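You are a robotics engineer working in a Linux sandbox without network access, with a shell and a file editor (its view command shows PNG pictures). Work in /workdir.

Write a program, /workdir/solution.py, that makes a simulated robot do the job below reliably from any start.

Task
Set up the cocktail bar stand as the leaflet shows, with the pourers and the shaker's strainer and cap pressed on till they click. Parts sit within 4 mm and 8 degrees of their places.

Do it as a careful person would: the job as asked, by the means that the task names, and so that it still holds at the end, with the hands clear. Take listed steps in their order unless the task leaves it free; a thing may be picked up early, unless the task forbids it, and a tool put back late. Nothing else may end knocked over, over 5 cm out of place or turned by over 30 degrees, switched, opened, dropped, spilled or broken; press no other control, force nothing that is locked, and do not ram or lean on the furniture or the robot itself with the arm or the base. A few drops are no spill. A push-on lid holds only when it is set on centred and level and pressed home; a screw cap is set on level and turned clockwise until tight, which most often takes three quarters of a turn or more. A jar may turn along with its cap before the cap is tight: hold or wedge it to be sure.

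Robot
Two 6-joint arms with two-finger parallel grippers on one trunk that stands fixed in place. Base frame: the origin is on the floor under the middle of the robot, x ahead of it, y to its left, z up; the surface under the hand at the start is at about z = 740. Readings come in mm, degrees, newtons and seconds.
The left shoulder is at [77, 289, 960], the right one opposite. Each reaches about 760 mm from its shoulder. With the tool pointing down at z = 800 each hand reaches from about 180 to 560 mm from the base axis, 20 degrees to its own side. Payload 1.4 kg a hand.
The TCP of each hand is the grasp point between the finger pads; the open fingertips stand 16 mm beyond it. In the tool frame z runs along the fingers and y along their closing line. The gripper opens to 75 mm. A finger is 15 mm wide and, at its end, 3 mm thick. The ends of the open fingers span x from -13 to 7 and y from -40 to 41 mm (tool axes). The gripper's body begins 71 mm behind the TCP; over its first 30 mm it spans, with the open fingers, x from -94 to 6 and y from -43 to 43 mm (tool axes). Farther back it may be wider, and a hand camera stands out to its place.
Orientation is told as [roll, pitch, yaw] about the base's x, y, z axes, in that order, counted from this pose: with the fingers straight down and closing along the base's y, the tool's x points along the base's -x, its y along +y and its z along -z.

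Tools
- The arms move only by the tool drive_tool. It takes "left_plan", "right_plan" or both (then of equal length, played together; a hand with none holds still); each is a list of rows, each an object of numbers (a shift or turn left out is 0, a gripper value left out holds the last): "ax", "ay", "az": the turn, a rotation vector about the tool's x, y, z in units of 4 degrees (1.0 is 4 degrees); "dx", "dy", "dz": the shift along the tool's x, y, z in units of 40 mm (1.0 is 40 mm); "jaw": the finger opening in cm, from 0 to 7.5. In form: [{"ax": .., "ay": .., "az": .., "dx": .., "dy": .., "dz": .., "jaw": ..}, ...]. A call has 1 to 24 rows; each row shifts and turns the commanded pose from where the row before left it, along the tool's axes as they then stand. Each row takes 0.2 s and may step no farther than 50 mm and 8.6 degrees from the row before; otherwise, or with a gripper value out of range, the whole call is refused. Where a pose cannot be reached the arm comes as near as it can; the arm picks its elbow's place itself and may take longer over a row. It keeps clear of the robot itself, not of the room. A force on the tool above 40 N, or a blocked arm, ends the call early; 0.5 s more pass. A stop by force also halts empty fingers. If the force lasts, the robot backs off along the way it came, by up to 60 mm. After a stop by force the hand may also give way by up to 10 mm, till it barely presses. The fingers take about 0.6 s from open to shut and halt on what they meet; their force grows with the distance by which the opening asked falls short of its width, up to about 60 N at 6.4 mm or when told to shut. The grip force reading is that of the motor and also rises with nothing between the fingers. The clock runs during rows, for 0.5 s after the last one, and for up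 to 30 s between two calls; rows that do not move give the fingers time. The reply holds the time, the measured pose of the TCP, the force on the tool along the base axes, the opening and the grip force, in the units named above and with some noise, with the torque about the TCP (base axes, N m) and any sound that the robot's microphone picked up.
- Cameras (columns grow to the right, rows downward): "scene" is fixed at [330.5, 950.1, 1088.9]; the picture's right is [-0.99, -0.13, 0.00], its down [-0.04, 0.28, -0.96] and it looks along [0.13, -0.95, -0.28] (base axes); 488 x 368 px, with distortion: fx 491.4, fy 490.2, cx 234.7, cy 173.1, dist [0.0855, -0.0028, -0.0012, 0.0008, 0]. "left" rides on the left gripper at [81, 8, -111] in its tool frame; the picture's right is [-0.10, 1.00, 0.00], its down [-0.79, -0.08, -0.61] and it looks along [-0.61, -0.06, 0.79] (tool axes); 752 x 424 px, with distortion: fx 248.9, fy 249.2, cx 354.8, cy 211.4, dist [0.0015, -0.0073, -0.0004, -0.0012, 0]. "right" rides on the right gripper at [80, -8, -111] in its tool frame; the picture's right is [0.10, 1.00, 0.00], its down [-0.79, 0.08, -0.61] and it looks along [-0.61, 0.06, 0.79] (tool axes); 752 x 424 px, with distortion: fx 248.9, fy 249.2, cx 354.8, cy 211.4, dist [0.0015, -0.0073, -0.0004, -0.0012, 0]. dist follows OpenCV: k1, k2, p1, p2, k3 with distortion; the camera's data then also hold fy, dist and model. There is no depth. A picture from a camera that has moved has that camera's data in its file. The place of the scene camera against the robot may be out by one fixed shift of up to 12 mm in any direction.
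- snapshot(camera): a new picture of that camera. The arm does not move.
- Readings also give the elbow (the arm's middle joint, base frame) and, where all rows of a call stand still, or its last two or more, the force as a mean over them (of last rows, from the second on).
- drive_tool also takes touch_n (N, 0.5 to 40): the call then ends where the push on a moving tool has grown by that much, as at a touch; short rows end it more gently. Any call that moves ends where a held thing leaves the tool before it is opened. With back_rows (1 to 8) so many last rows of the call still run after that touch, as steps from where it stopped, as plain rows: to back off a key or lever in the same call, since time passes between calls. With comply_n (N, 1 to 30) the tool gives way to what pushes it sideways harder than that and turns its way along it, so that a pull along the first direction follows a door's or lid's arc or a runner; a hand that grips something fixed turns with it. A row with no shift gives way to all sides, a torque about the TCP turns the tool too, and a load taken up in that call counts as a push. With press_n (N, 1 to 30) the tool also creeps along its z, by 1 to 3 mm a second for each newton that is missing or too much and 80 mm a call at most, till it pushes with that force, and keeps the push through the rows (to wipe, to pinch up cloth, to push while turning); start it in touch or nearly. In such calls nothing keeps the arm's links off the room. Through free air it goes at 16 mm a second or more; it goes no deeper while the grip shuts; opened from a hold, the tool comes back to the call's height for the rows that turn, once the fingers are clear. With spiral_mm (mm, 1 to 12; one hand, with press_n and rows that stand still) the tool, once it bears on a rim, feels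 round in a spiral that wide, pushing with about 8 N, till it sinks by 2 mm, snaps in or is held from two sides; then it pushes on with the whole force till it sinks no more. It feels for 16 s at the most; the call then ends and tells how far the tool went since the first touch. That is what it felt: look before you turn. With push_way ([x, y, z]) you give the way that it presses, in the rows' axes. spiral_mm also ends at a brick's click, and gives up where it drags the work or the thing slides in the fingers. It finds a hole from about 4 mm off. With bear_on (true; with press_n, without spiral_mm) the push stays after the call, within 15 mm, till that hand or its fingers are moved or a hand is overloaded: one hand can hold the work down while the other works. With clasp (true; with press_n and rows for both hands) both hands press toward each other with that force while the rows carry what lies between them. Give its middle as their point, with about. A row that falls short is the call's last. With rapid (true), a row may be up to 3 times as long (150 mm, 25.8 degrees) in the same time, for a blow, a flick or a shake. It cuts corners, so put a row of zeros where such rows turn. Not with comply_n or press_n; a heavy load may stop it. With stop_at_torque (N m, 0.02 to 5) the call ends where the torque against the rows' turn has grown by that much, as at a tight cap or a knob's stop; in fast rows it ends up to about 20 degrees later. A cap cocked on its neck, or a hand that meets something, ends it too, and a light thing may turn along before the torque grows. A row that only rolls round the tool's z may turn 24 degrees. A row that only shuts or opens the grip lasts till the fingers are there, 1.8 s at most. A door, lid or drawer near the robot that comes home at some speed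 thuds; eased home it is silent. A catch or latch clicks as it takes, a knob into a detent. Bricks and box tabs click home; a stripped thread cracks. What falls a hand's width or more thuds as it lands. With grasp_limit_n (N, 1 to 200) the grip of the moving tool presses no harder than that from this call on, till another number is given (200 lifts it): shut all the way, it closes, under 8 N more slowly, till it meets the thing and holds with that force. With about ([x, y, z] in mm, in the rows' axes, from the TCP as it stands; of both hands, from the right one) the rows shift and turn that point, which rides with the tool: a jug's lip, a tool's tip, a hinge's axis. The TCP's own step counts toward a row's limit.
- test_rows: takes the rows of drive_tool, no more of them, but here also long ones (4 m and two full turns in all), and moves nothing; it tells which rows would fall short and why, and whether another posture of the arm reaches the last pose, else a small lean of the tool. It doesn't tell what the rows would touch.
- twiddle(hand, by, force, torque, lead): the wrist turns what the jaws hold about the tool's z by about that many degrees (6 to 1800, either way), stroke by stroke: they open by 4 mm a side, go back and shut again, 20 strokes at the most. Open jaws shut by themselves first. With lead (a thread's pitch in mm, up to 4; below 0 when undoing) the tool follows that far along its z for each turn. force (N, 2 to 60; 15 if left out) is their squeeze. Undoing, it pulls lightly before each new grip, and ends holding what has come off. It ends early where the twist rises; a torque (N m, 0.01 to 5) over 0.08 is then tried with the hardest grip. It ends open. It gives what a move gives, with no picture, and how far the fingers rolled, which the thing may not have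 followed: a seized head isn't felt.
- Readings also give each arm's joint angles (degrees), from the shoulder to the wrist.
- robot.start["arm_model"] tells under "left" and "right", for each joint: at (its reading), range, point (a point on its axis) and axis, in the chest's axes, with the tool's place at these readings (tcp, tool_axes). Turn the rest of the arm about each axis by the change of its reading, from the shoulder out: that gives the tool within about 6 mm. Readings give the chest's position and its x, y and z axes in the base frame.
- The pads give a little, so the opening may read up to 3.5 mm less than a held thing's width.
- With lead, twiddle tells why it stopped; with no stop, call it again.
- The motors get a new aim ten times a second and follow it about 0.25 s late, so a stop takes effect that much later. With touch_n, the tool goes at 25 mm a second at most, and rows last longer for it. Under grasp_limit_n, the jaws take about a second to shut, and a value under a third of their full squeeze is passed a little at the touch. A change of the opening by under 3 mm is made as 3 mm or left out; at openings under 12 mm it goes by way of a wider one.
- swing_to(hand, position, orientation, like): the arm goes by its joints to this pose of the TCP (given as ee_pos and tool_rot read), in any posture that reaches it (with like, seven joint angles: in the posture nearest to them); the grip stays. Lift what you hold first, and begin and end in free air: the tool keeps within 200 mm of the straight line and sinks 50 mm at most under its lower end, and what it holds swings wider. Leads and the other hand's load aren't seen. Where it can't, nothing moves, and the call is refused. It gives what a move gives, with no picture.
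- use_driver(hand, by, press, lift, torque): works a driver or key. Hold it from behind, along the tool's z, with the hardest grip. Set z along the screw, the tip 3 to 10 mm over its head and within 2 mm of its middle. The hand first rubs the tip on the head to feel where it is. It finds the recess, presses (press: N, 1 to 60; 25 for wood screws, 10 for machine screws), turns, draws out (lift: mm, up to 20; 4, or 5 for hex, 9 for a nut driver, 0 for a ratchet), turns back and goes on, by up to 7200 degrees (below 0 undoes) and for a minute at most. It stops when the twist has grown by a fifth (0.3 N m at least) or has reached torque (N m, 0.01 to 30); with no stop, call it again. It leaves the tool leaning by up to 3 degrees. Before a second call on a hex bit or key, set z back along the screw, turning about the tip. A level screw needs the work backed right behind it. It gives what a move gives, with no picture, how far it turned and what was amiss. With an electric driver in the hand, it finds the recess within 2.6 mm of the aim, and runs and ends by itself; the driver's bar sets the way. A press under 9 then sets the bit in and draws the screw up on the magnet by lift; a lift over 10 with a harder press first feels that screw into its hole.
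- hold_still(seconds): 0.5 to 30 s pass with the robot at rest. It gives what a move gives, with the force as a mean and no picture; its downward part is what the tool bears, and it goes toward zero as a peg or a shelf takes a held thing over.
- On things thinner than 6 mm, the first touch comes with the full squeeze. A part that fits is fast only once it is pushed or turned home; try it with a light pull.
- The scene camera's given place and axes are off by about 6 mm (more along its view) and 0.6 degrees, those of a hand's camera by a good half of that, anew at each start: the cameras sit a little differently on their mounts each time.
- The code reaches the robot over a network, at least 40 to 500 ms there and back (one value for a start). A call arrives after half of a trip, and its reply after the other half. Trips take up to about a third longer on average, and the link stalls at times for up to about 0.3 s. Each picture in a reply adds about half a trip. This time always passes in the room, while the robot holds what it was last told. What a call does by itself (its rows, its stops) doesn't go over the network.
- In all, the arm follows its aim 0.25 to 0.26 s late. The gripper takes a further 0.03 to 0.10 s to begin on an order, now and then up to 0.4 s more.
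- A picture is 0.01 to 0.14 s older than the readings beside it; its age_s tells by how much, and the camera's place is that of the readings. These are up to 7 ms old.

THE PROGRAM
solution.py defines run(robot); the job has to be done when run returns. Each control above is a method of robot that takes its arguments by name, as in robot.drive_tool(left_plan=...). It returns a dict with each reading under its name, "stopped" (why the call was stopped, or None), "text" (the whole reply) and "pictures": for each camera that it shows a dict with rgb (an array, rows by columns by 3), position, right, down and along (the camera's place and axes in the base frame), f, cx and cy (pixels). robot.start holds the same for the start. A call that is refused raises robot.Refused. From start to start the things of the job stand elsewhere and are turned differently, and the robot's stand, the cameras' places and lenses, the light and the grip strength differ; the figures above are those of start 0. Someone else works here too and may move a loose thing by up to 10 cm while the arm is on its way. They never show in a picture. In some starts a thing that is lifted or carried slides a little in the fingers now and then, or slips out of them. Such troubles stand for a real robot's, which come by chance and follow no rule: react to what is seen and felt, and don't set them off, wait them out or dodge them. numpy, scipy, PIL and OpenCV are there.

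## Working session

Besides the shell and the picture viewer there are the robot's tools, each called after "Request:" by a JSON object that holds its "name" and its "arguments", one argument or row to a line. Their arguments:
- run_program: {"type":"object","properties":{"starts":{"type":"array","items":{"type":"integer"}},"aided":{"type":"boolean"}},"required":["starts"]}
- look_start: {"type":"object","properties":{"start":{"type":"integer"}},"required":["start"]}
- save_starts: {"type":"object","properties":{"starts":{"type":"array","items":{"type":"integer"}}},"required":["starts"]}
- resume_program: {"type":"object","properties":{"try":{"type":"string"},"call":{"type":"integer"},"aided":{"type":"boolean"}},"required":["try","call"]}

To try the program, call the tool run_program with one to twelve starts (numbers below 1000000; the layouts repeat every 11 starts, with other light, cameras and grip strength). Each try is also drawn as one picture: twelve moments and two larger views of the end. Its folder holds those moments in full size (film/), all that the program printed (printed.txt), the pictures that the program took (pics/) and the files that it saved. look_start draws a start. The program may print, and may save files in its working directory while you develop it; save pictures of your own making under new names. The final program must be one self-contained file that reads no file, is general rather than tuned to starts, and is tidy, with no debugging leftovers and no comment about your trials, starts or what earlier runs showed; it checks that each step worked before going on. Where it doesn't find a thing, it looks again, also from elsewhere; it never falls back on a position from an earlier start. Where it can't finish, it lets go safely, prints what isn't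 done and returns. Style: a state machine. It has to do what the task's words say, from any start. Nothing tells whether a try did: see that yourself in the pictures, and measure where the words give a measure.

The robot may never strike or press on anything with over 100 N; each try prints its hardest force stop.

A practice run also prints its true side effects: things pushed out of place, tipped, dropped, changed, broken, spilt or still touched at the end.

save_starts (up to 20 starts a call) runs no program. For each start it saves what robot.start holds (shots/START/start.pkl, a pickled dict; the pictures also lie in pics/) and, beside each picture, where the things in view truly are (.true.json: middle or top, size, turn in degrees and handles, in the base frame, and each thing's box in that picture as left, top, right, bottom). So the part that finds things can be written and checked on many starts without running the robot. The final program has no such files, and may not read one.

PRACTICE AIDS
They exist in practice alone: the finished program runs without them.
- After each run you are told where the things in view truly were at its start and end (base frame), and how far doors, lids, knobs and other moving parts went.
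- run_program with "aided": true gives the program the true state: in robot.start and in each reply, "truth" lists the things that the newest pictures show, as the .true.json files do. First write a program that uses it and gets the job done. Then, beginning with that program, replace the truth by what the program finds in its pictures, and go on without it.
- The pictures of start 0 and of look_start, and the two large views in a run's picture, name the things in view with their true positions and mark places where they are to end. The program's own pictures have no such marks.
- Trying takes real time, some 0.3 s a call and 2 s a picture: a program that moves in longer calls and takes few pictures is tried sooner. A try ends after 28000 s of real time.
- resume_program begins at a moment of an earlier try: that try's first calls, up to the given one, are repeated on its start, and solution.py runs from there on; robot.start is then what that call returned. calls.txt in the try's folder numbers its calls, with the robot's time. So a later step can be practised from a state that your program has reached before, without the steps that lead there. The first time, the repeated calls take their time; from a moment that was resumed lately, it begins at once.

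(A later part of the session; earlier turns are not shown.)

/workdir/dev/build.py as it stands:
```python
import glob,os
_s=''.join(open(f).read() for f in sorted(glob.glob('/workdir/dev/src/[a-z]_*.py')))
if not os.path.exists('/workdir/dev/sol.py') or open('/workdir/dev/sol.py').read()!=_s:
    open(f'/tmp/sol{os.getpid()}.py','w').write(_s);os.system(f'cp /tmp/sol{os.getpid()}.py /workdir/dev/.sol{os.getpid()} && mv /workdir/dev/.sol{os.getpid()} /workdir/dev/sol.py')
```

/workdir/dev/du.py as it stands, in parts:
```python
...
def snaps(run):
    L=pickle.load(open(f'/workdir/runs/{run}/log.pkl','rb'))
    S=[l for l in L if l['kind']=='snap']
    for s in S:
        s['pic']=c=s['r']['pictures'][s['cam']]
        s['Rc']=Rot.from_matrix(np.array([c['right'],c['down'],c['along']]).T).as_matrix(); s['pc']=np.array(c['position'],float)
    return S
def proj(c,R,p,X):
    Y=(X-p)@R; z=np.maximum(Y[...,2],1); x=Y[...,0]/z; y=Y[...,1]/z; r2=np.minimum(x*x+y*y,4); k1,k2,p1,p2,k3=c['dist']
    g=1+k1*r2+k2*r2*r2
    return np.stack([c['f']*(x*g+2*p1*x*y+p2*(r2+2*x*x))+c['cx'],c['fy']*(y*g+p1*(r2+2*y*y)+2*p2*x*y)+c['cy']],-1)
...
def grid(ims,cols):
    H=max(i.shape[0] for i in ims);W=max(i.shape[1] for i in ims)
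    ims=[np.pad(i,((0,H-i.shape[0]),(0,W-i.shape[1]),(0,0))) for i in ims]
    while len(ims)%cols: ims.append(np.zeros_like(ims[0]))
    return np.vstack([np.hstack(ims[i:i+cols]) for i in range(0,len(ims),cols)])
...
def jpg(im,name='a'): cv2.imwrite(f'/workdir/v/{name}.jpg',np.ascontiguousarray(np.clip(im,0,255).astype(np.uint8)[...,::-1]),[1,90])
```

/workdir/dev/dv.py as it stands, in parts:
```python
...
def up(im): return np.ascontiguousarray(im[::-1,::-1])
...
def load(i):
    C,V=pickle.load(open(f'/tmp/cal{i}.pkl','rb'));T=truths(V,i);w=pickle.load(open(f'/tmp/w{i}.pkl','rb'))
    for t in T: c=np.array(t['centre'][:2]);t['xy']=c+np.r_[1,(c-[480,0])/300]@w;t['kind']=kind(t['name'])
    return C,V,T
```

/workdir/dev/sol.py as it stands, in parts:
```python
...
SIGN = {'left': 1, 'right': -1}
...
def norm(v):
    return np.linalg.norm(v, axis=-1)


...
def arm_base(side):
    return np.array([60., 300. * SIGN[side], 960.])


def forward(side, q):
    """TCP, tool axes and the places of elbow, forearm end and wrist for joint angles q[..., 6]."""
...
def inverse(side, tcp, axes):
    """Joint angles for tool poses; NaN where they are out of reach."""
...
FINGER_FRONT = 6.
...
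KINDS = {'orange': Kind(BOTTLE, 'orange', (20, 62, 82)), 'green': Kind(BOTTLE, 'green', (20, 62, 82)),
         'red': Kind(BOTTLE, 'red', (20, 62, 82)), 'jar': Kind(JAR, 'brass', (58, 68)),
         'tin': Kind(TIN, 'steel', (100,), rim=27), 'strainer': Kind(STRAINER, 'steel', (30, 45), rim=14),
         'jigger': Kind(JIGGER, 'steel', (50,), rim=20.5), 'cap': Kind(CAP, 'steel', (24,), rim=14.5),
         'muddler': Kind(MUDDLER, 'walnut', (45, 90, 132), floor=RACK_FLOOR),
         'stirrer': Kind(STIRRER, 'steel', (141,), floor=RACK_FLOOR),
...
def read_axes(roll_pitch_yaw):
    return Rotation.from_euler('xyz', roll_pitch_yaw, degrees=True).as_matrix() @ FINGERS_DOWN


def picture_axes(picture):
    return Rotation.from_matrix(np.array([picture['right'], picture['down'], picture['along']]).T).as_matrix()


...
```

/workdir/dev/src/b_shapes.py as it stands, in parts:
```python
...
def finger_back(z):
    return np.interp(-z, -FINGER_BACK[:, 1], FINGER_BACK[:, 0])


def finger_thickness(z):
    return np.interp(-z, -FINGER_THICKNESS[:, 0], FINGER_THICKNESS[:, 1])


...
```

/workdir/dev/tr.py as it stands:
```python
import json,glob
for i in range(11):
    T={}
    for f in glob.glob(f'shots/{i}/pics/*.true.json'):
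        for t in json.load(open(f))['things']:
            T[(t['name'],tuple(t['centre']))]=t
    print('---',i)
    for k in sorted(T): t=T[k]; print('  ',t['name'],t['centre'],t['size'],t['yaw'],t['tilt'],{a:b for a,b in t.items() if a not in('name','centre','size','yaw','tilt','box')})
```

```bash
cd /workdir; cat dev/lib1.py dev/lib2.py; cat dev/e6.py; cat dev/e5.py; python3 dev/tr.py | head -40
```

```text
import numpy as np, cv2, time, pickle
from scipy.spatial.transform import Rotation as Rot
np.set_printoptions(precision=2, suppress=True, linewidth=170)
R0 = np.diag([-1., 1., -1.])
def rpy2R(r): return Rot.from_euler('xyz', r, degrees=True).as_matrix() @ R0
def R2rpy(R): return Rot.from_matrix(R @ R0).as_euler('xyz', degrees=True)
UP = np.array([0, 0, 1.])
L1, L2, BEND, L3, OFF = 264., 252.26, np.radians(13.76), 74., np.array([44., 0, 166.3])
def base(side): return np.array([60., 300. if side == 'left' else -300., 960.])
def canon(side, q):
    s = -1 if side == 'left' else 1
    return np.radians([s * q[0], q[1], q[3], q[4], -s * (q[5] - 90), s * q[6]])
def fk(side, t):
    rad = np.array([np.cos(t[0]), np.sin(t[0]), 0]); tan = np.cross(UP, rad)
    way = lambda a: np.sin(a) * rad + np.cos(a) * UP
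    P = t[1] + t[2] + t[3]; d = way(P); n = way(P - np.pi / 2)
    W = base(side) + 20 * rad + L1 * way(t[1]) + L2 * way(t[1] + t[2] - BEND) + L3 * d
    z = np.cos(t[4]) * d + np.sin(t[4]) * tan; y0 = np.cos(t[4]) * tan - np.sin(t[4]) * d
    y = np.cos(t[5]) * y0 + np.sin(t[5]) * n
    R = np.array([np.cross(y, z), y, z]).T
    return W + R @ OFF, R
def ik(side, p, R):
    W = p - R @ OFF - base(side); az = np.arctan2(W[1], W[0])
    rad = np.array([np.cos(az), np.sin(az), 0]); tan = np.cross(UP, rad)
    z = R[:, 2]; a6 = np.arcsin(z @ tan); P = np.arctan2(z @ rad, z[2]) % (2 * np.pi)
    r = W @ rad - 20 - L3 * np.sin(P); h = W[2] - L3 * np.cos(P)
    c = (r * r + h * h - L1 * L1 - L2 * L2) / (2 * L1 * L2)
    if abs(c) > 1: return None
    e = np.arccos(c); q2 = np.arctan2(r, h) - np.arctan2(L2 * np.sin(e), L1 + L2 * c)
    d = np.sin(P) * rad + np.cos(P) * UP; n = -np.cos(P) * rad + np.sin(P) * UP
    y0 = np.cos(a6) * tan - np.sin(a6) * d
    return np.array([az, q2, e + BEND, P - q2 - e - BEND, a6, np.arctan2(R[:, 1] @ n, R[:, 1] @ y0)])
LO = np.radians([-148, -88, 2, -88, -88, -118]); HI = np.radians([148, 118, 175, 88, 88, 118])
def ok(t, m=3): return t is not None and np.all(t > LO + np.radians(m)) and np.all(t < HI - np.radians(m))
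LOG = []
class Arm:
    def __init__(s, robot, side):
        s.robot, s.side = robot, side
        s.take(robot.start)
        s.cp, s.cR = s.p.copy(), s.R.copy()
    def take(s, r):
        s.r = r
        s.p = np.array(r[s.side + '_ee_pos'], float); s.R = rpy2R(r[s.side + '_tool_rot']); s.q = canon(s.side, r[s.side + '_joint angles'])
        s.F = np.array(r[s.side + '_contact_force']); s.w = r[s.side + '_width']
    def play(s, poses, jaw=None, **kw):
        rows = []; qs = []
        for p, R in poses:
            d = s.cR.T @ (p - s.cp) / 40; a = Rot.from_matrix(s.cR.T @ R).as_rotvec(degrees=True) / 4
            rows.append({k: float(v) for k, v in zip(('dx', 'dy', 'dz', 'ax', 'ay', 'az'), [*d, *a])})
            if jaw is not None: rows[-1]['jaw'] = jaw / 10
            s.cp, s.cR = np.array(p, float), R; qs.append(ik(s.side, s.cp, R))
        t = time.time()
        while rows:
            r = s.robot.drive_tool(**{s.side + '_plan': rows[:24]}, **kw); rows = rows[24:]
            if r['stopped']: print('STOP', r['stopped']); break
        s.take(r); s.cq = qs[-1]
        LOG.append(dict(kind='move', side=s.side, cmd=qs, kw=kw, wall=time.time() - t, r=r))
        return r
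    def go(s, p, R, jaw=None, step=45, hold=0, **kw):
        p = np.array(p, float); rv = Rot.from_matrix(s.cR.T @ R).as_rotvec()
        if not ok(ik(s.side, p, R)): print('unreachable', p, R2rpy(R)); return None
        n = int(max(1, np.ceil(np.linalg.norm(p - s.cp) / step), np.ceil(np.degrees(np.linalg.norm(rv)) / 8)))
        return s.play([(s.cp + (p - s.cp) * k / n, s.cR @ Rot.from_rotvec(rv * k / n).as_matrix()) for k in list(range(1, n + 1)) + [n] * hold], jaw, **kw)
    def goq(s, qs, **kw): return s.play([fk(s.side, q) for q in qs], **kw)
    def snap(s, cam=None, tag=''):
        r = s.robot.snapshot(camera=cam or s.side)
        LOG.append(dict(kind='snap', side=s.side, cam=cam or s.side, q=s.q, p=s.p, R=s.R, w=s.w, cq=getattr(s, 'cq', None), r=r, tag=tag))
        return r
def save(): pickle.dump(LOG, open('log.pkl', 'wb'))
def Rz(a): return Rot.from_euler('z', a, degrees=True).as_matrix()
def jgo(A, t, jaw=None, speed=6):
    t0 = ik(A.side, A.cp, A.cR); n = max(1, int(np.ceil(np.degrees(np.abs(t - t0).sum()) / speed)))
    return A.goq([t0 + (t - t0) * min(k / n, 1) for k in range(1, n + 2)], jaw=jaw)
CAL = {'left': ([0.12, -1.74, 1.25, 0.18, -0.07, 2.37], [0., 0.09, -0.05, 0.51, 0.79, 0.24]), 'right': ([-0.61, 0.07, 0.04, 1.38, 0.39, 1.83], [0., 0.08, -0.08, 0.86, -1.1, 0.24])}
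STAND = np.array([445.9, 152.1, 772.]), Rz(.2)
HOLE = dict(orange=(36, 122.8), green=(36, 58.6), red=(36, -5.6), muddler=(38, -59.8), tin=(34, -119.8), jar=(-38, -23.5), jigger=(-42, -125.8), p1=(-39.8, 136.7), p2=(-39.8, 102.6), p3=(-39.8, 68.4), p4=(-39.8, 34.2), stirrer=(-39.8, -77.9))
def hole(n): return STAND[0] + STAND[1] @ [*HOLE[n], 0]
def levers(side, q):
    def pot(t):
        p, R = fk(side, t)
        e = L1 * np.cos(t[1]); f = e + L2 * np.cos(t[1] + t[2] - BEND); c = (p + R @ [-38, 0, -120])[2] - 960
        return 9.81e-3 * (1.2 * e * .5 + 1.0 * (e + f) / 2 + .45 * f + 1.2 * c)
    return np.array([-(pot(q + 1e-4 * d) - pot(q)) / 1e-4 for d in np.eye(6)])
def dq(side, q): return np.radians(CAL[side][0] + np.array(CAL[side][1]) * levers(side, q))
def true(A):
    q = ik(A.side, A.p, A.R); return fk(A.side, q + dq(A.side, q))
def qfor(A, p, R):
    q = ik(A.side, np.array(p, float), R); assert ok(q), ('unreachable', p, q); return q - dq(A.side, q)
def tool(yaw, lean): return Rz(yaw) @ rpy2R([0, -lean, 0])
def rep(A, tag):
    r = A.r; p, R = true(A)
    ex = {k: v for k, v in r.items() if not any(w in k for w in ('ee_pos', 'tool_rot', 'contact_force', 'wrist_torque', 'width', 'joint angles', 'elbow', 'chest', 'truth', 'text', 'pictures', 'clock', 'allow', 'gripper_force')) and v and "mean" not in k}
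    print('%-9s' % tag, r['clock'], p.round(1), R2rpy(R).round(1), 'F', A.F, 'w', A.w, r[A.side + '_gripper_force'], ex)
def sync(A):
    q = A.q.copy(); p, R = fk(A.side, q)
    r = A.robot.swing_to(hand=A.side, position=p.tolist(), orientation=R2rpy(R).tolist(), like=A.r[A.side + '_joint angles'])
    A.take(r); A.cp, A.cR = p, R
def dither(A, q0, amp=1.2, n=10):
    A.goq([q0 + np.radians(amp * (1 - k / n) * (1, 1, -1, -1)[k % 4]) * np.array([.5, -1, 1, .8, .8, .6]) for k in range(n + 1)])
def fine(A, p, R, tip=np.zeros(3), tol=1., n=4, amp=1.2):
    p = np.array(p, float); c = p.copy()
    for k in range(n):
        dither(A, qfor(A, c, R), amp); tp, tR = true(A); e = p + R @ tip - tp - tR @ tip
        print('   fine', e)
        if np.hypot(*e[:2]) < tol and abs(e[2]) < 4: break
        c += .6 * e
def tgo(A, p, R, **kw): return A.go(*fk(A.side, qfor(A, p, R)), **kw)
def truth(A, name):
    A.snap(); r = A.snap('scene')
    print('TRUTH', [(t['name'], t['centre'], t['tilt'], t['yaw'], t['foot_top_z']) for t in LOG[-2]['r']['truth'] + r['truth'] if name in t['name']][:4])
def press(A, rows=2, **kw):
    way = (true(A)[1].T @ [0, 0, -1.]).tolist(); t = time.time()
    r = A.robot.drive_tool(**{A.side + '_plan': [dict(dx=0.)] * rows}, push_way=way, **kw); A.take(r)
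    LOG.append(dict(kind='press', side=A.side, kw=kw, r=r)); rep(A, 'press %.1fs' % (time.time() - t))
def grip(A, jaw, **kw):
    r = A.robot.drive_tool(**{A.side + '_plan': [dict(jaw=jaw / 10)]}, **kw); A.take(r); rep(A, 'grip')
def pick(A, p, R, jaw, up=60):
    p = np.array(p, float)
    jgo(A, qfor(A, p + [0, 0, up], R), jaw=jaw, speed=9); fine(A, p + [0, 0, 35], R, tol=1.5, n=2); A.snap(tag='pre')
    e = p + [0, 0, 35] - true(A)[0]
    tgo(A, p, R, step=10, hold=1); rep(A, 'down')
    for k in range(3):
        e = p - true(A)[0]
        if np.abs(e).max() < 1.5: break
        A.go(A.cp + .8 * e, A.cR); rep(A, 'adj')
    grip(A, 0); A.snap(tag='held'); g = true(A)
    A.go(A.cp + [0, 0, up], A.cR, step=15); rep(A, 'up')
    return g
def tool(yaw, lean): return Rz(yaw) @ rpy2R([0, -lean, 0])
P=[(260,520,970,20,0),(420,520,960,-20,12),(560,450,975,-10,32),(560,230,965,-25,25),(440,300,950,-75,0),(440,120,960,-10,12),(400,40,960,45,20),(270,60,970,-20,0),(330,200,990,-20,35),(280,300,950,-60,-10)]
PARK=(230,540,990,20,10)
def pose(side,x,y,z,a,l):
    s=1 if side=='left' else -1
    return ik(side,np.array([x,s*y,z],float),tool(s*a,l))
def run(robot):
    L,R=Arm(robot,'left'),Arm(robot,'right')
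    jgo(R,pose('right',*PARK),speed=12)
    for A in (L,R):
        for p in P:
            jgo(A,pose(A.side,*p),speed=12); A.snap()
            ex=[k for k in A.r if 'reach' in k]
            if ex: print(p,ex)
        jgo(A,pose(A.side,*PARK),speed=12)
    L.snap('scene')
    save()
def run(robot):
    A = Arm(robot, 'left')
    for name, c, off, lean in (('red', [405, 371], [0, 0], 10), ('green', [507, 527], [2.5, 0], 15), ('orange', [427, 520], [0, 3.5], 10)):
        R = tool(15, lean); g = pick(A, [*c, 826], R, 50, up=75)
        tip = g[1].T @ (np.array([*c, 740]) - g[0]); print('tip', tip)
        R = Rz(-30) @ g[1]; h = hole(name) + [*off, 0]
        if name != 'red': jgo(A, qfor(A, h + [-20, 90, 60] - R @ tip, R))
        jgo(A, qfor(A, h + [0, 0, 40] - R @ tip, R)); fine(A, h + [0, 0, 12] - R @ tip, R, tip); A.snap(tag='over')
        press(A, press_n=10, spiral_mm=5); print(A.r['text'].split('\n')[-4:]); p, Rt = true(A); print('  tip-hole', p + Rt @ tip - hole(name))
        truth(A, name)
        grip(A, 40); truth(A, name)
        r = robot.drive_tool(left_plan=[dict(dz=-.5)] * 3); A.take(r); rep(A, 'back'); sync(A); rep(A, 'sync')
    save()
--- 0
   brass pourer [326.0, -425.0, 750.0] [20.0, 20.0, 45.0] 27.0 90 {'foot_top_z': [740.0, 760.0]}
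   brass pourer [598.0, -91.0, 750.0] [20.0, 20.0, 45.0] 14.0 90 {'foot_top_z': [740.0, 760.0]}
   brass pourer [606.0, -220.0, 750.0] [20.0, 20.0, 45.0] 13.0 90 {'foot_top_z': [740.0, 760.0]}
   green bitters bottle [265.0, 479.0, 787.0] [40.0, 40.0, 95.0] -162.0 0 {'foot_top_z': [740.0, 835.0]}
   olive jar [594.0, 233.0, 774.0] [48.0, 48.0, 68.0] 100.0 0 {'foot_top_z': [740.0, 808.0]}
   olive pick [472.0, -324.0, 789.0] [14.0, 14.0, 91.0] -73.0 2 {'foot_top_z': [744.0, 835.0]}
   olive pick [481.0, -163.0, 789.0] [14.0, 14.0, 91.0] -73.0 2 {'foot_top_z': [744.0, 835.0]}
   olive pick [485.0, -366.0, 789.0] [14.0, 14.0, 91.0] -73.0 2 {'foot_top_z': [744.0, 835.0]}
   olive pick [491.0, -207.0, 789.0] [14.0, 14.0, 91.0] -73.0 2 {'foot_top_z': [744.0, 835.0]}
   orange bitters bottle [461.0, 346.0, 787.0] [40.0, 40.0, 95.0] -37.0 0 {'foot_top_z': [740.0, 835.0]}
   red bitters bottle [371.0, 356.0, 787.0] [40.0, 40.0, 95.0] 24.0 0 {'foot_top_z': [740.0, 835.0]}
   shaker strainer [209.0, -222.0, 762.0] [61.0, 61.0, 45.0] -150.0 0 {'foot_top_z': [740.0, 785.0]}
   shaker tin [331.0, -191.0, 790.0] [55.0, 54.0, 100.0] -64.0 0 {'foot_top_z': [740.0, 840.0]}
   steel jigger [465.0, 442.0, 765.0] [42.0, 41.0, 50.0] 160.0 0 {'foot_top_z': [740.0, 790.0]}
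   steel stirrer [512.0, -265.0, 819.0] [17.0, 17.0, 149.0] -73.0 2 {'foot_top_z': [744.0, 893.0]}
   wooden muddler [530.0, -330.0, 815.0] [24.0, 24.0, 142.0] -73.0 0 {'foot_top_z': [744.0, 886.0]}
--- 1
   brass pourer [335.0, -60.0, 750.0] [20.0, 20.0, 45.0] -72.0 90 {'foot_top_z': [740.0, 760.0]}
   brass pourer [400.0, -304.0, 750.0] [20.0, 20.0, 45.0] -77.0 90 {'foot_top_z': [740.0, 760.0]}
   brass pourer [578.0, -320.0, 750.0] [20.0, 20.0, 45.0] 100.0 90 {'foot_top_z': [740.0, 760.0]}
   green bitters bottle [374.0, 217.0, 787.0] [40.0, 40.0, 95.0] 161.0 0 {'foot_top_z': [740.0, 835.0]}
   olive jar [516.0, 254.0, 774.0] [48.0, 48.0, 68.0] 45.0 0 {'foot_top_z': [740.0, 808.0]}
   olive pick [451.0, -431.0, 789.0] [14.0, 14.0, 91.0] -94.0 2 {'foot_top_z': [744.0, 835.0]}
   olive pick [455.0, -387.0, 789.0] [14.0, 14.0, 91.0] -94.0 2 {'foot_top_z': [744.0, 835.0]}
   olive pick [515.0, -285.0, 789.0] [14.0, 14.0, 91.0] -94.0 2 {'foot_top_z': [744.0, 835.0]}
   olive pick [521.0, -240.0, 789.0] [14.0, 14.0, 91.0] -95.0 2 {'foot_top_z': [744.0, 835.0]}
   orange bitters bottle [596.0, 350.0, 787.0] [40.0, 40.0, 95.0] -60.0 0 {'foot_top_z': [740.0, 835.0]}
   red bitters bottle [352.0, 320.0, 787.0] [40.0, 40.0, 95.0] 128.0 0 {'foot_top_z': [740.0, 835.0]}
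   shaker strainer [233.0, -419.0, 762.0] [61.0, 61.0, 45.0] 171.0 0 {'foot_top_z': [740.0, 785.0]}
   shaker tin [267.0, -246.0, 790.0] [55.0, 54.0, 100.0] -172.0 0 {'foot_top_z': [740.0, 840.0]}
   steel jigger [330.0, 135.0, 765.0] [42.0, 41.0, 50.0] 160.0 0 {'foot_top_z': [740.0, 790.0]}
   steel stirrer [514.0, -347.0, 819.0] [17.0, 17.0, 149.0] -94.0 2 {'foot_top_z': [744.0, 893.0]}
   wooden muddler [506.0, -414.0, 815.0] [24.0, 24.0, 142.0] -94.0 0 {'foot_top_z': [744.0, 886.0]}
--- 2
   brass pourer [344.0, -106.0, 750.0] [20.0, 20.0, 45.0] 7.0 90 {'foot_top_z': [740.0, 760.0]}
   brass pourer [460.0, -450.0, 750.0] [20.0, 20.0, 45.0] -95.0 90 {'foot_top_z': [740.0, 760.0]}
   brass pourer [608.0, -44.0, 750.0] [20.0, 20.0, 45.0] -24.0 90 {'foot_top_z': [740.0, 760.0]}
   green bitters bottle [360.0, 241.0, 787.0] [40.0, 40.0, 95.0] 96.0 0 {'foot_top_z': [740.0, 835.0]}
   olive jar [287.0, 53.0, 774.0] [48.0, 48.0, 68.0] 136.0 0 {'foot_top_z': [740.0, 808.0]}Traceback (most recent call last):
  File "/workdir/dev/tr.py", line 8, in <module>
    for k in sorted(T): t=T[k]; print('  ',t['name'],t['centre'],t['size'],t['yaw'],t['tilt'],{a:b for a,b in t.items() if a not in('name','centre','size','yaw','tilt','box')})
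                                ~~~~~^^^^^^^^^^^^^^^^^^^^^^^^^^^^^^^^^^^^^^^^^^^^^^^^^^^^^^^^^^^^^^^^^^^^^^^^^^^^^^^^^^^^^^^^^^^^^^^^^^^^^^^^^^^^^^^^^^^^^^^^^^^^^^^^^^^^^^^^^^^
BrokenPipeError: [Errno 32] Broken pipe
```

View /workdir/start0/pics/000_scene.png

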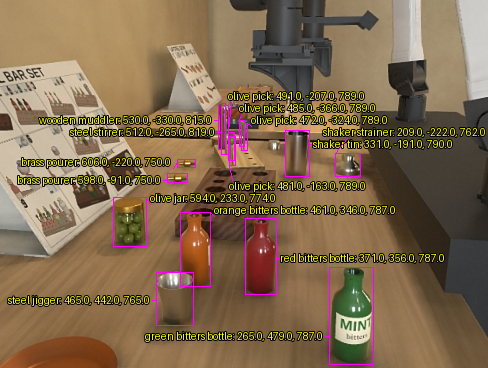

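View /workdir/start0/pics/000_left.png

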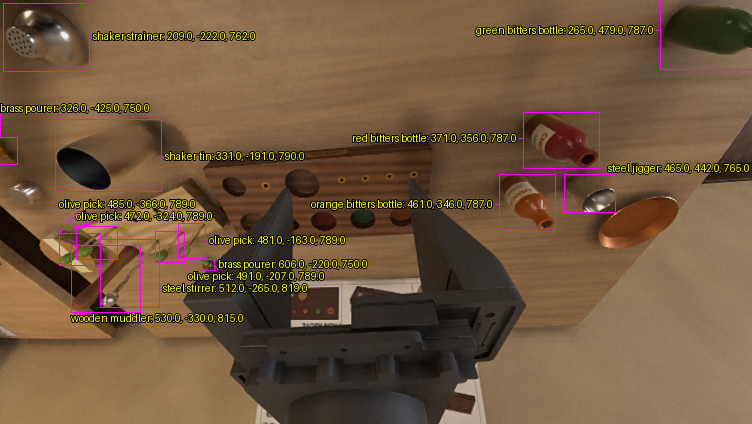

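```bash
cd /workdir; cat > dev/t.py <<'E'
from dv import *
L=pickle.load(open('/workdir/runs/008_start4/log.pkl','rb'))
S=snaps('008_start4')
for i,s in enumerate(S):
    if 12<=i<=22: print(i,s['cam'],s['tag'],s['p'],s['w'],[k for k in s['r'] if k not in('pictures','truth','text')][:5])
ims=[up(s['pic']['rgb'][...,:3]) if s['cam']!='scene' else s['pic']['rgb'][...,:3] for s in S[14:20]]
im=grid(ims,2);jpg(cv2.resize(im,None,fx=.9,fy=.9,interpolation=cv2.INTER_AREA))
E
cd dev; python3 t.py; cat e4.py
```

```text
12 right finger [ 481.8 -250.  1095.5] 0.0 ['stopped', 'taken']
13 right finger [ 481.7 -250.  1095.4] 74.5 ['stopped', 'taken']
14 right hand [ 330.5 -143.5 1038.7] 74.5 ['stopped', 'taken']
15 right hand [ 330.5 -143.5 1038.7] 74.5 ['stopped', 'taken']
16 right hand [ 330.5 -143.5 1038.7] 74.5 ['stopped', 'taken']
17 right hand [ 330.5 -143.5 1038.7] 74.5 ['stopped', 'taken']
18 right hand [ 330.5 -143.5 1038.7] 74.5 ['stopped', 'taken']
19 right hand [ 330.5 -143.5 1038.7] 74.5 ['stopped', 'taken']
20 right hand [ 330.5 -143.5 1038.7] 74.5 ['stopped', 'taken']
21 left orange bitters bottle [438.2 531.8 889. ] 75.0 ['stopped', 'taken']
22 left orange bitters bottle [434.7 514.8 883.4] 75.0 ['stopped', 'taken']
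def run(robot):
    rng = np.random.default_rng(2)
    L, R = Arm(robot, 'left'), Arm(robot, 'right')
    T = robot.start['truth'] + [dict(name='cap', centre=[300, -405, 752])]
    # fingers against the wall
    for A, y in ((L, 250), (R, -250)):
        jgo(A, ik(A.side, [480, y, 1100], rpy2R([0, -75, 0])))
        for w in (75, 60, 45, 30, 15, 0, 75):
            A.go(A.cp, A.cR, jaw=w, hold=3); A.snap(tag='finger')
    # the left hand seen by the right
    jgo(R, ik('right', [330, -140, 1040], Rz(75) @ rpy2R([0, -45, 0])))
    for yaw in (0, -45, -90, -135, 45):
        for z in (930,):
            t = ik('left', [330, 60, z], Rz(yaw) @ rpy2R([0, 0, 0]))
            if not ok(t): continue
            jgo(L, t); R.snap(tag='hand'); LOG[-1]['other'] = L.p, L.R, L.q, L.w
    L.go(L.cp, L.cR, jaw=0, hold=3)
    for yaw in (0, -90):
        jgo(L, ik('left', [330, 60, 930], Rz(yaw) @ rpy2R([0, 0, 0]))); R.snap(tag='hand'); LOG[-1]['other'] = L.p, L.R, L.q, L.w
    jgo(L, ik('left', [300, 300, 960], rpy2R([0, 0, 0])), jaw=75)
    jgo(R, ik('right', [280, -350, 980], rpy2R([0, 0, 0])))
    obst = [(np.array(t['centre'][:2]), t.get('foot_top_z', [0, 770])[1]) for t in T]
    for t in T:
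        c = np.array(t['centre'], float); A = L if c[1] > 50 else R
        if t['name'] == 'olive pick' and c[1] < -120 and c[0] > 500: continue
        got = []
        for _ in range(4000):
            az = np.degrees(np.arctan2(*(c - base(A.side))[1::-1]))
            Rr = Rz(az + rng.uniform(-60, 60)) @ rpy2R([rng.uniform(-10, 10), -rng.uniform(5, 45), 0])
            big = t.get('size', [0, 0, 0])[2]
            cam = c - rng.uniform(140, 170) * (1 + big / 400) * (Rr @ [-np.sin(np.radians(14)), 0, np.cos(np.radians(14))])
            p = cam - Rr @ [80, 0, -111]; q = ik(A.side, p, Rr)
            if not ok(q, 5) or cam[0] < 200: continue
            pts = [p + Rr @ v for v in ([0, 0, 16], [80, 0, -111], [-90, 0, -71], [-45, 0, -30], [30, 0, -111])]
            if any(P[2] < 800 or any(np.linalg.norm(P[:2] - o) < 85 and P[2] < h + 28 for o, h in obst) for P in pts): continue
            got.append((p, Rr))
            if len(got) == 4: break
        print(t['name'], len(got))
        for p, Rr in got:
            up = p.copy(); up[2] = max(p[2], 935)
            while not ok(ik(A.side, up, Rr)) and up[2] > p[2]: up[2] -= 5
            jgo(A, ik(A.side, up, Rr), speed=9); A.go(p, Rr, hold=1); A.snap(tag=t['name']); LOG[-1]['c'] = c; A.go(up, Rr)
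    save()
```

View /workdir/v/a.jpg

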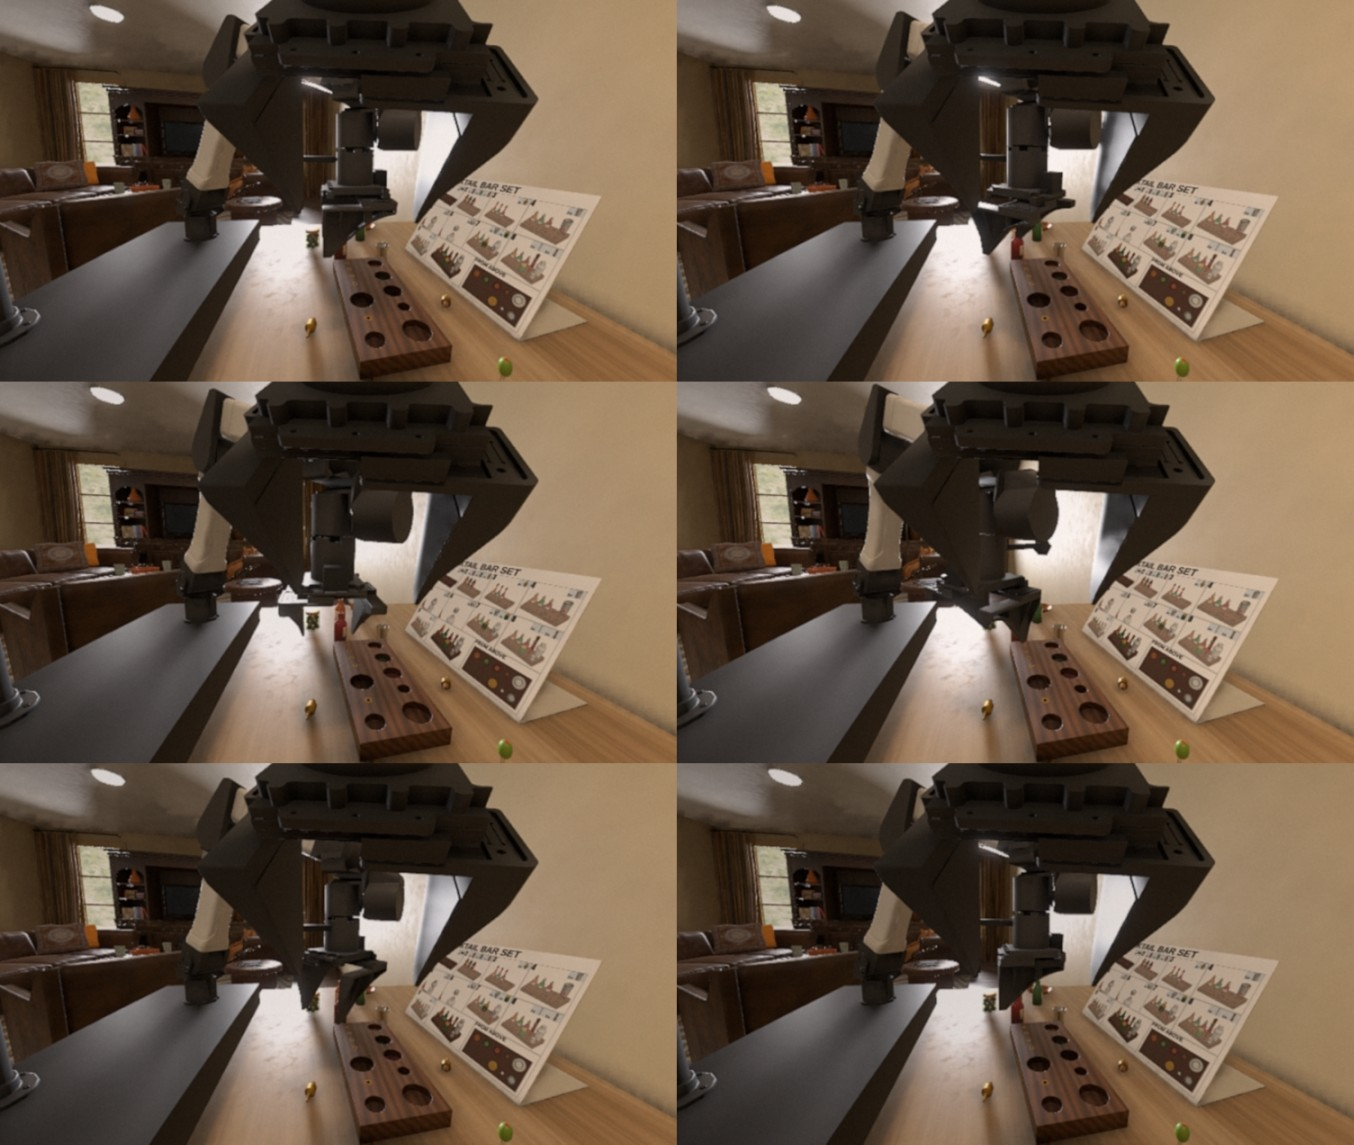

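```bash
cd /workdir/dev; cat > t.py <<'E'
from dv import *
S=snaps('008_start4')
def balls(opening):
    b=[]
    for sign in (1,-1):
        for z in (14.,8,0,-10,-22,-35,-48,-62):
            r=finger_thickness(z)/2
            for x in np.linspace(FINGER_FRONT-r,finger_back(z)+r,3+(z<-5)): b.append((x,sign*(opening/2+r),z,r+.3))
    b+=[(x,y,-80,16) for x in (-8,-44,-80) for y in (-30,0,30)]
    b+=[(-44,0,z,34) for z in (-110,-140)]+[(-44,0,-170,42)]
    b+=[(80,8,-111,20),(50,8,-115,10),(20,8,-115,10)]
    return np.array(b)
def over(c,Rc,pc,p,R,q,w,k,box):
    B=balls(w);X=p+B[:,:3]@R.T;r=B[:,3]
    _,_,l=forward('left',q)
    X=np.vstack([X,l,(l[0]+l[1])/2]);r=np.r_[r,45,42,42,35]
    from du import proj
    u=proj(c,Rc,pc,X);rr=r*c['f']/((X-pc)@Rc[:,2])
    im=cv2.resize(((c['rgb'][box[1]:box[3],box[0]:box[2],:3]/255.)**.6*255).astype(np.uint8),None,fx=k,fy=k,interpolation=cv2.INTER_CUBIC)
    for a,b in zip((u-box[:2]+.5)*k,rr*k): cv2.circle(im,tuple(a.astype(int).tolist()),int(b),(0,255,0),1)
    return im
ims=[]
for i in (14,16,17):
    s=S[i];p,R,q,w=s['other'];ims.append(up(over(s['pic'],s['Rc'],s['pc'],p,R,q,w,3,np.array([290,120,440,340]))))
st=pickle.load(open('/workdir/shots/0/start.pkl','rb'));c=st['pictures']['scene']
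p=np.array(st['left_ee_pos']);R=read_axes(st['left_tool_rot'])
ims.append(over(c,picture_axes(c),np.array(c['position']),p,R,inverse('left',p,R),75,3,np.array([240,0,390,130])))
jpg(grid(ims,3))
E
python3 t.py
```

```text
(no output)
```

View /workdir/v/a.jpg

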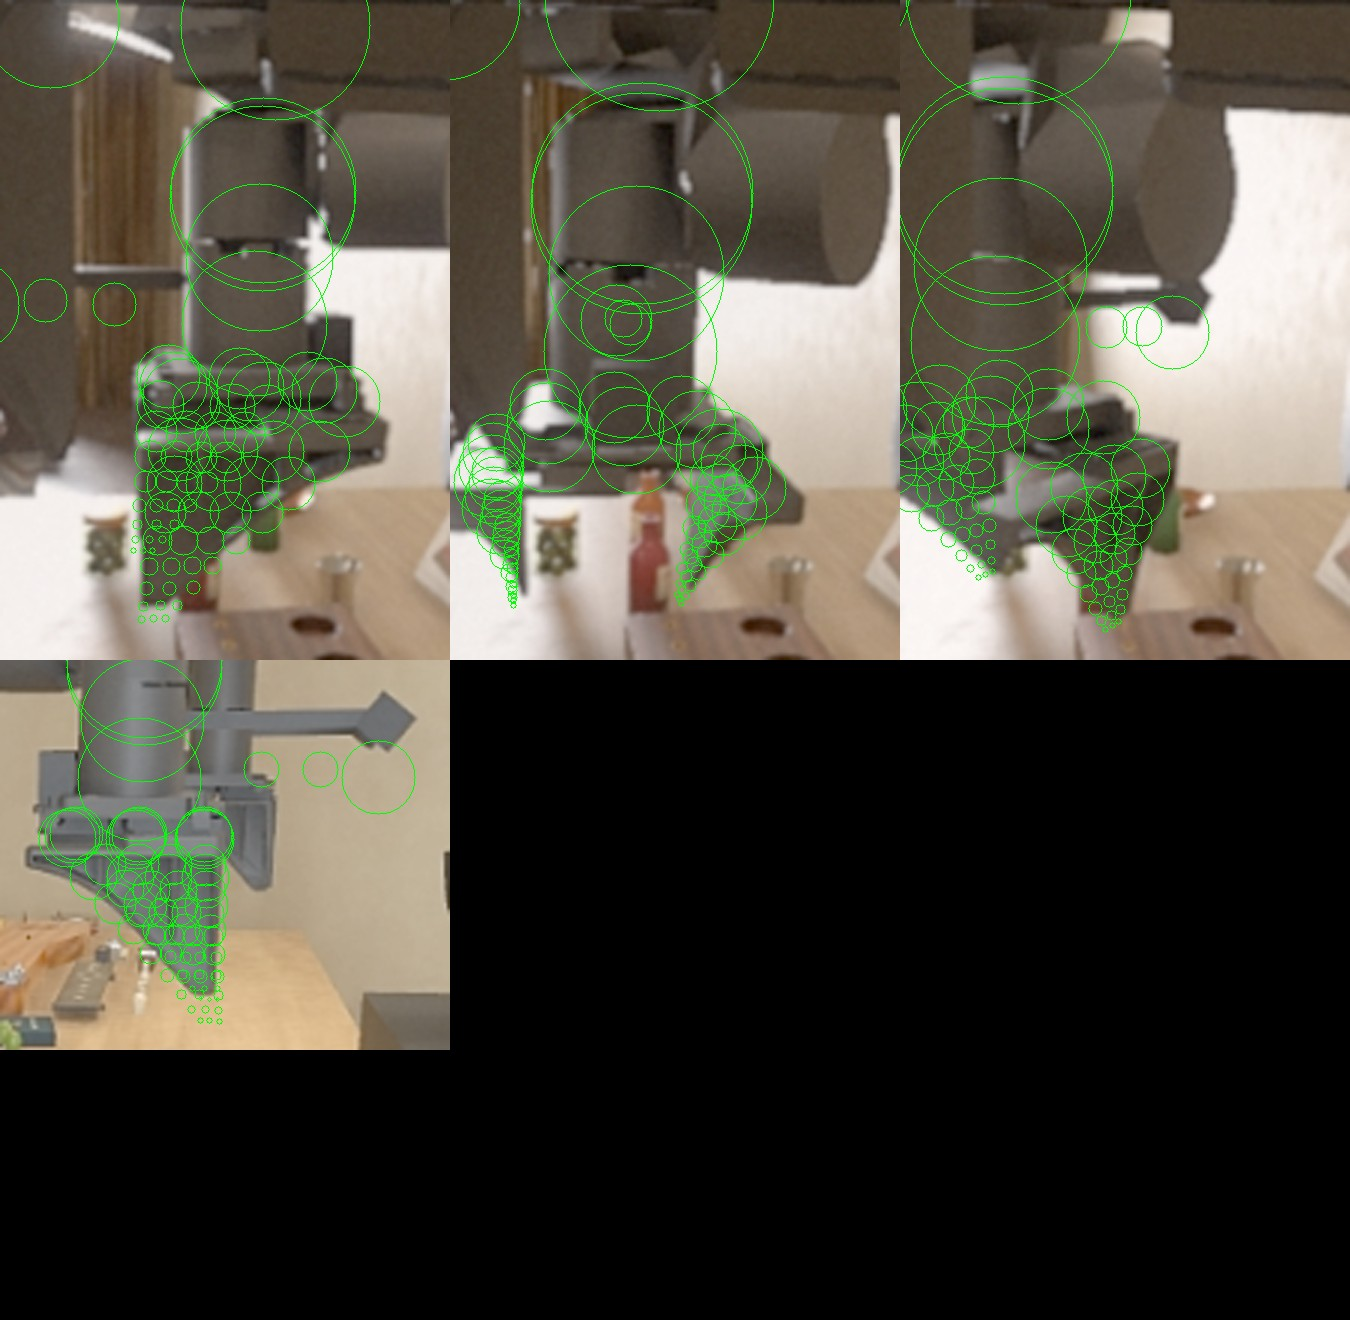

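```bash
cd /workdir/dev; cat mkcal.py; ls /tmp/cal*.pkl | wc -l; cat > t.py <<'E'
from dv import *
for i in range(11):
    C,V,T=load(i);s=f'{i} stand {C.stand.origin[:2].round()} '
    for t in sorted(T,key=lambda t:t['kind']):
        c=np.array(t['centre'][:2]);d=min(norm(c-arm_base(a)[:2]) for a in SIGN);a='left' if c[1]>0 else 'right'
        az=np.degrees(np.arctan2(*(c-arm_base(a)[:2])[::-1]))
        if t['kind'] in KINDS: s+=f"{t['kind'][:4]}:{a[0]}{d:.0f}"+(f"/{(t['yaw']-az+180)%360-180:.0f}" if t['kind']=='pourer' else '')+' '
    print(s)
E
python3 t.py
```

```text
from dv import *
for i in map(int,sys.argv[1:]):
    C,V=calibrated(srun(i),i);C.update(3)
    E=[]
    for side in SIGN:
        *sg,I=map(np.array,zip(*C.sightings[side]));m,sl,pl=C.linearise(side,*sg);W=np.linalg.solve(np.eye(6)+I@pl,I)
        E+=[len(m),np.sqrt(np.einsum('ni,nij,nj->n',m,W,m).mean()/6),*np.sqrt(np.median(m[:,3:]**2,0))]
    for v in V: v.cache={};C.pose_view(v)
    pickle.dump((C,V),open(f'/tmp/cal{i}.pkl','wb'))
    T=truths(V,i);ks=[KINDS[n] for n in('orange','green','red','jar','muddler','pick','pourer')]
    F=find_parts(V,[(k,k.lies) for k in ks],[C.stand]);A=[];B=[]
    for t in T:
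        k=KINDS[kind(t['name'])];c=[(s,b) for s,kk,b in F if kk is k and norm(b.middle[:2]-t['centre'][:2])<25]
        if c: A.append(t['centre'][:2]);B.append(c[0][1].middle[:2])
    A=np.array(A);D=np.array(B)-A;M=np.c_[np.ones(len(A)),(A-[480,0])/300];w=np.linalg.lstsq(M,D,rcond=None)[0];pickle.dump(w,open(f'/tmp/w{i}.pkl','wb'))
    print(i,C.state[:2].round(1),np.degrees(C.state[2]).round(1),np.array(E).round(1),len(A),w.ravel().round(1),'rest',(D-M@w).std(0).round(1),flush=True)
11
0 stand [448.  50.] cap:r369 gree:l272 jar:l538 jigg:l429 mudd:r471 oran:l404 pick:r413 pick:r430 pick:r443 pick:r441 pour:r577/-7 pour:r552/5 pour:r294/52 red:l316 stir:r453 stra:r168 tin:r292 
1 stand [441.  -4.] gree:l325 jar:l458 jigg:l316 mudd:r460 oran:l538 pick:r404 pick:r412 pick:r465 pick:r455 pour:r518/102 pour:r365/-113 pour:r340/-76 red:l293 stir:r456 stra:r210 tin:r214 
2 stand [503. -51.] gree:l306 jar:l335 jigg:l558 mudd:r535 oran:l622 pick:r478 pick:r489 pick:r520 pick:r516 pour:r344/-27 pour:r605/-49 pour:r427/-74 red:l432 stir:r524 stra:r244 tin:r663 
3 stand [458.  -3.] cap:r281 gree:l184 jar:r342 jigg:l332 mudd:r444 oran:l337 pick:r391 pick:r393 pick:r470 pick:r455 pour:r577/-110 pour:r536/-46 pour:r306/151 red:l502 stir:r448 stra:r589 tin:r200 
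4 stand [447. 149.] cap:r261 gree:l501 jar:l321 jigg:l479 mudd:r455 oran:l428 pick:r405 pick:r400 pick:r505 pick:r485 pour:l575/70 pour:l322/-66 pour:r417/27 red:l352 stir:r469 stra:r571 tin:r158 
5 stand [494. 143.] gree:l557 jar:l306 jigg:l332 mudd:r537 oran:l523 pick:r486 pick:r482 pick:r577 pick:r560 pour:r393/-151 pour:r442/170 pour:r505/19 red:l227 stir:r548 stra:r398 tin:l387 
6 stand [499.  54.] gree:l666 jar:l445 jigg:l520 mudd:r527 oran:l358 pick:r470 pick:r482 pick:r512 pick:r508 pour:r625/162 pour:r603/12 pour:r284/143 red:l418 stir:r516 stra:r379 tin:r264 
7 stand [499.  50.] gree:l409 jar:l335 jigg:l264 mudd:r571 oran:r396 pick:r519 pick:r517 pick:r603 pick:r587 pour:r325/-63 pour:r602/46 pour:r419/126 red:l433 stir:r579 stra:r325 tin:r651 
8 stand [497.  96.] gree:l282 jar:l363 jigg:l465 mudd:r497 oran:l311 pick:r447 pick:r443 pick:r545 pick:r525 pour:r416/23 pour:l644/72 pour:r579/166 red:l621 stir:r511 stra:r369 tin:l615 
9 stand [498. 102.] gree:l313 jar:l303 jigg:l433 mudd:r581 oran:l425 pick:r527 pick:r529 pick:r603 pick:r590 pour:r435/121 pour:r380/48 pour:r602/97 red:l345 stir:r585 stra:r232 tin:r438 
10 stand [549.  99.] cap:r431 gree:l421 jar:l481 jigg:l567 mudd:r553 oran:l319 pick:r502 pick:r500 pick:r590 pick:r573 pour:l426/32 pour:r655/-24 pour:r643/170 red:l333 stir:r563 stra:r366 tin:r459 
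```

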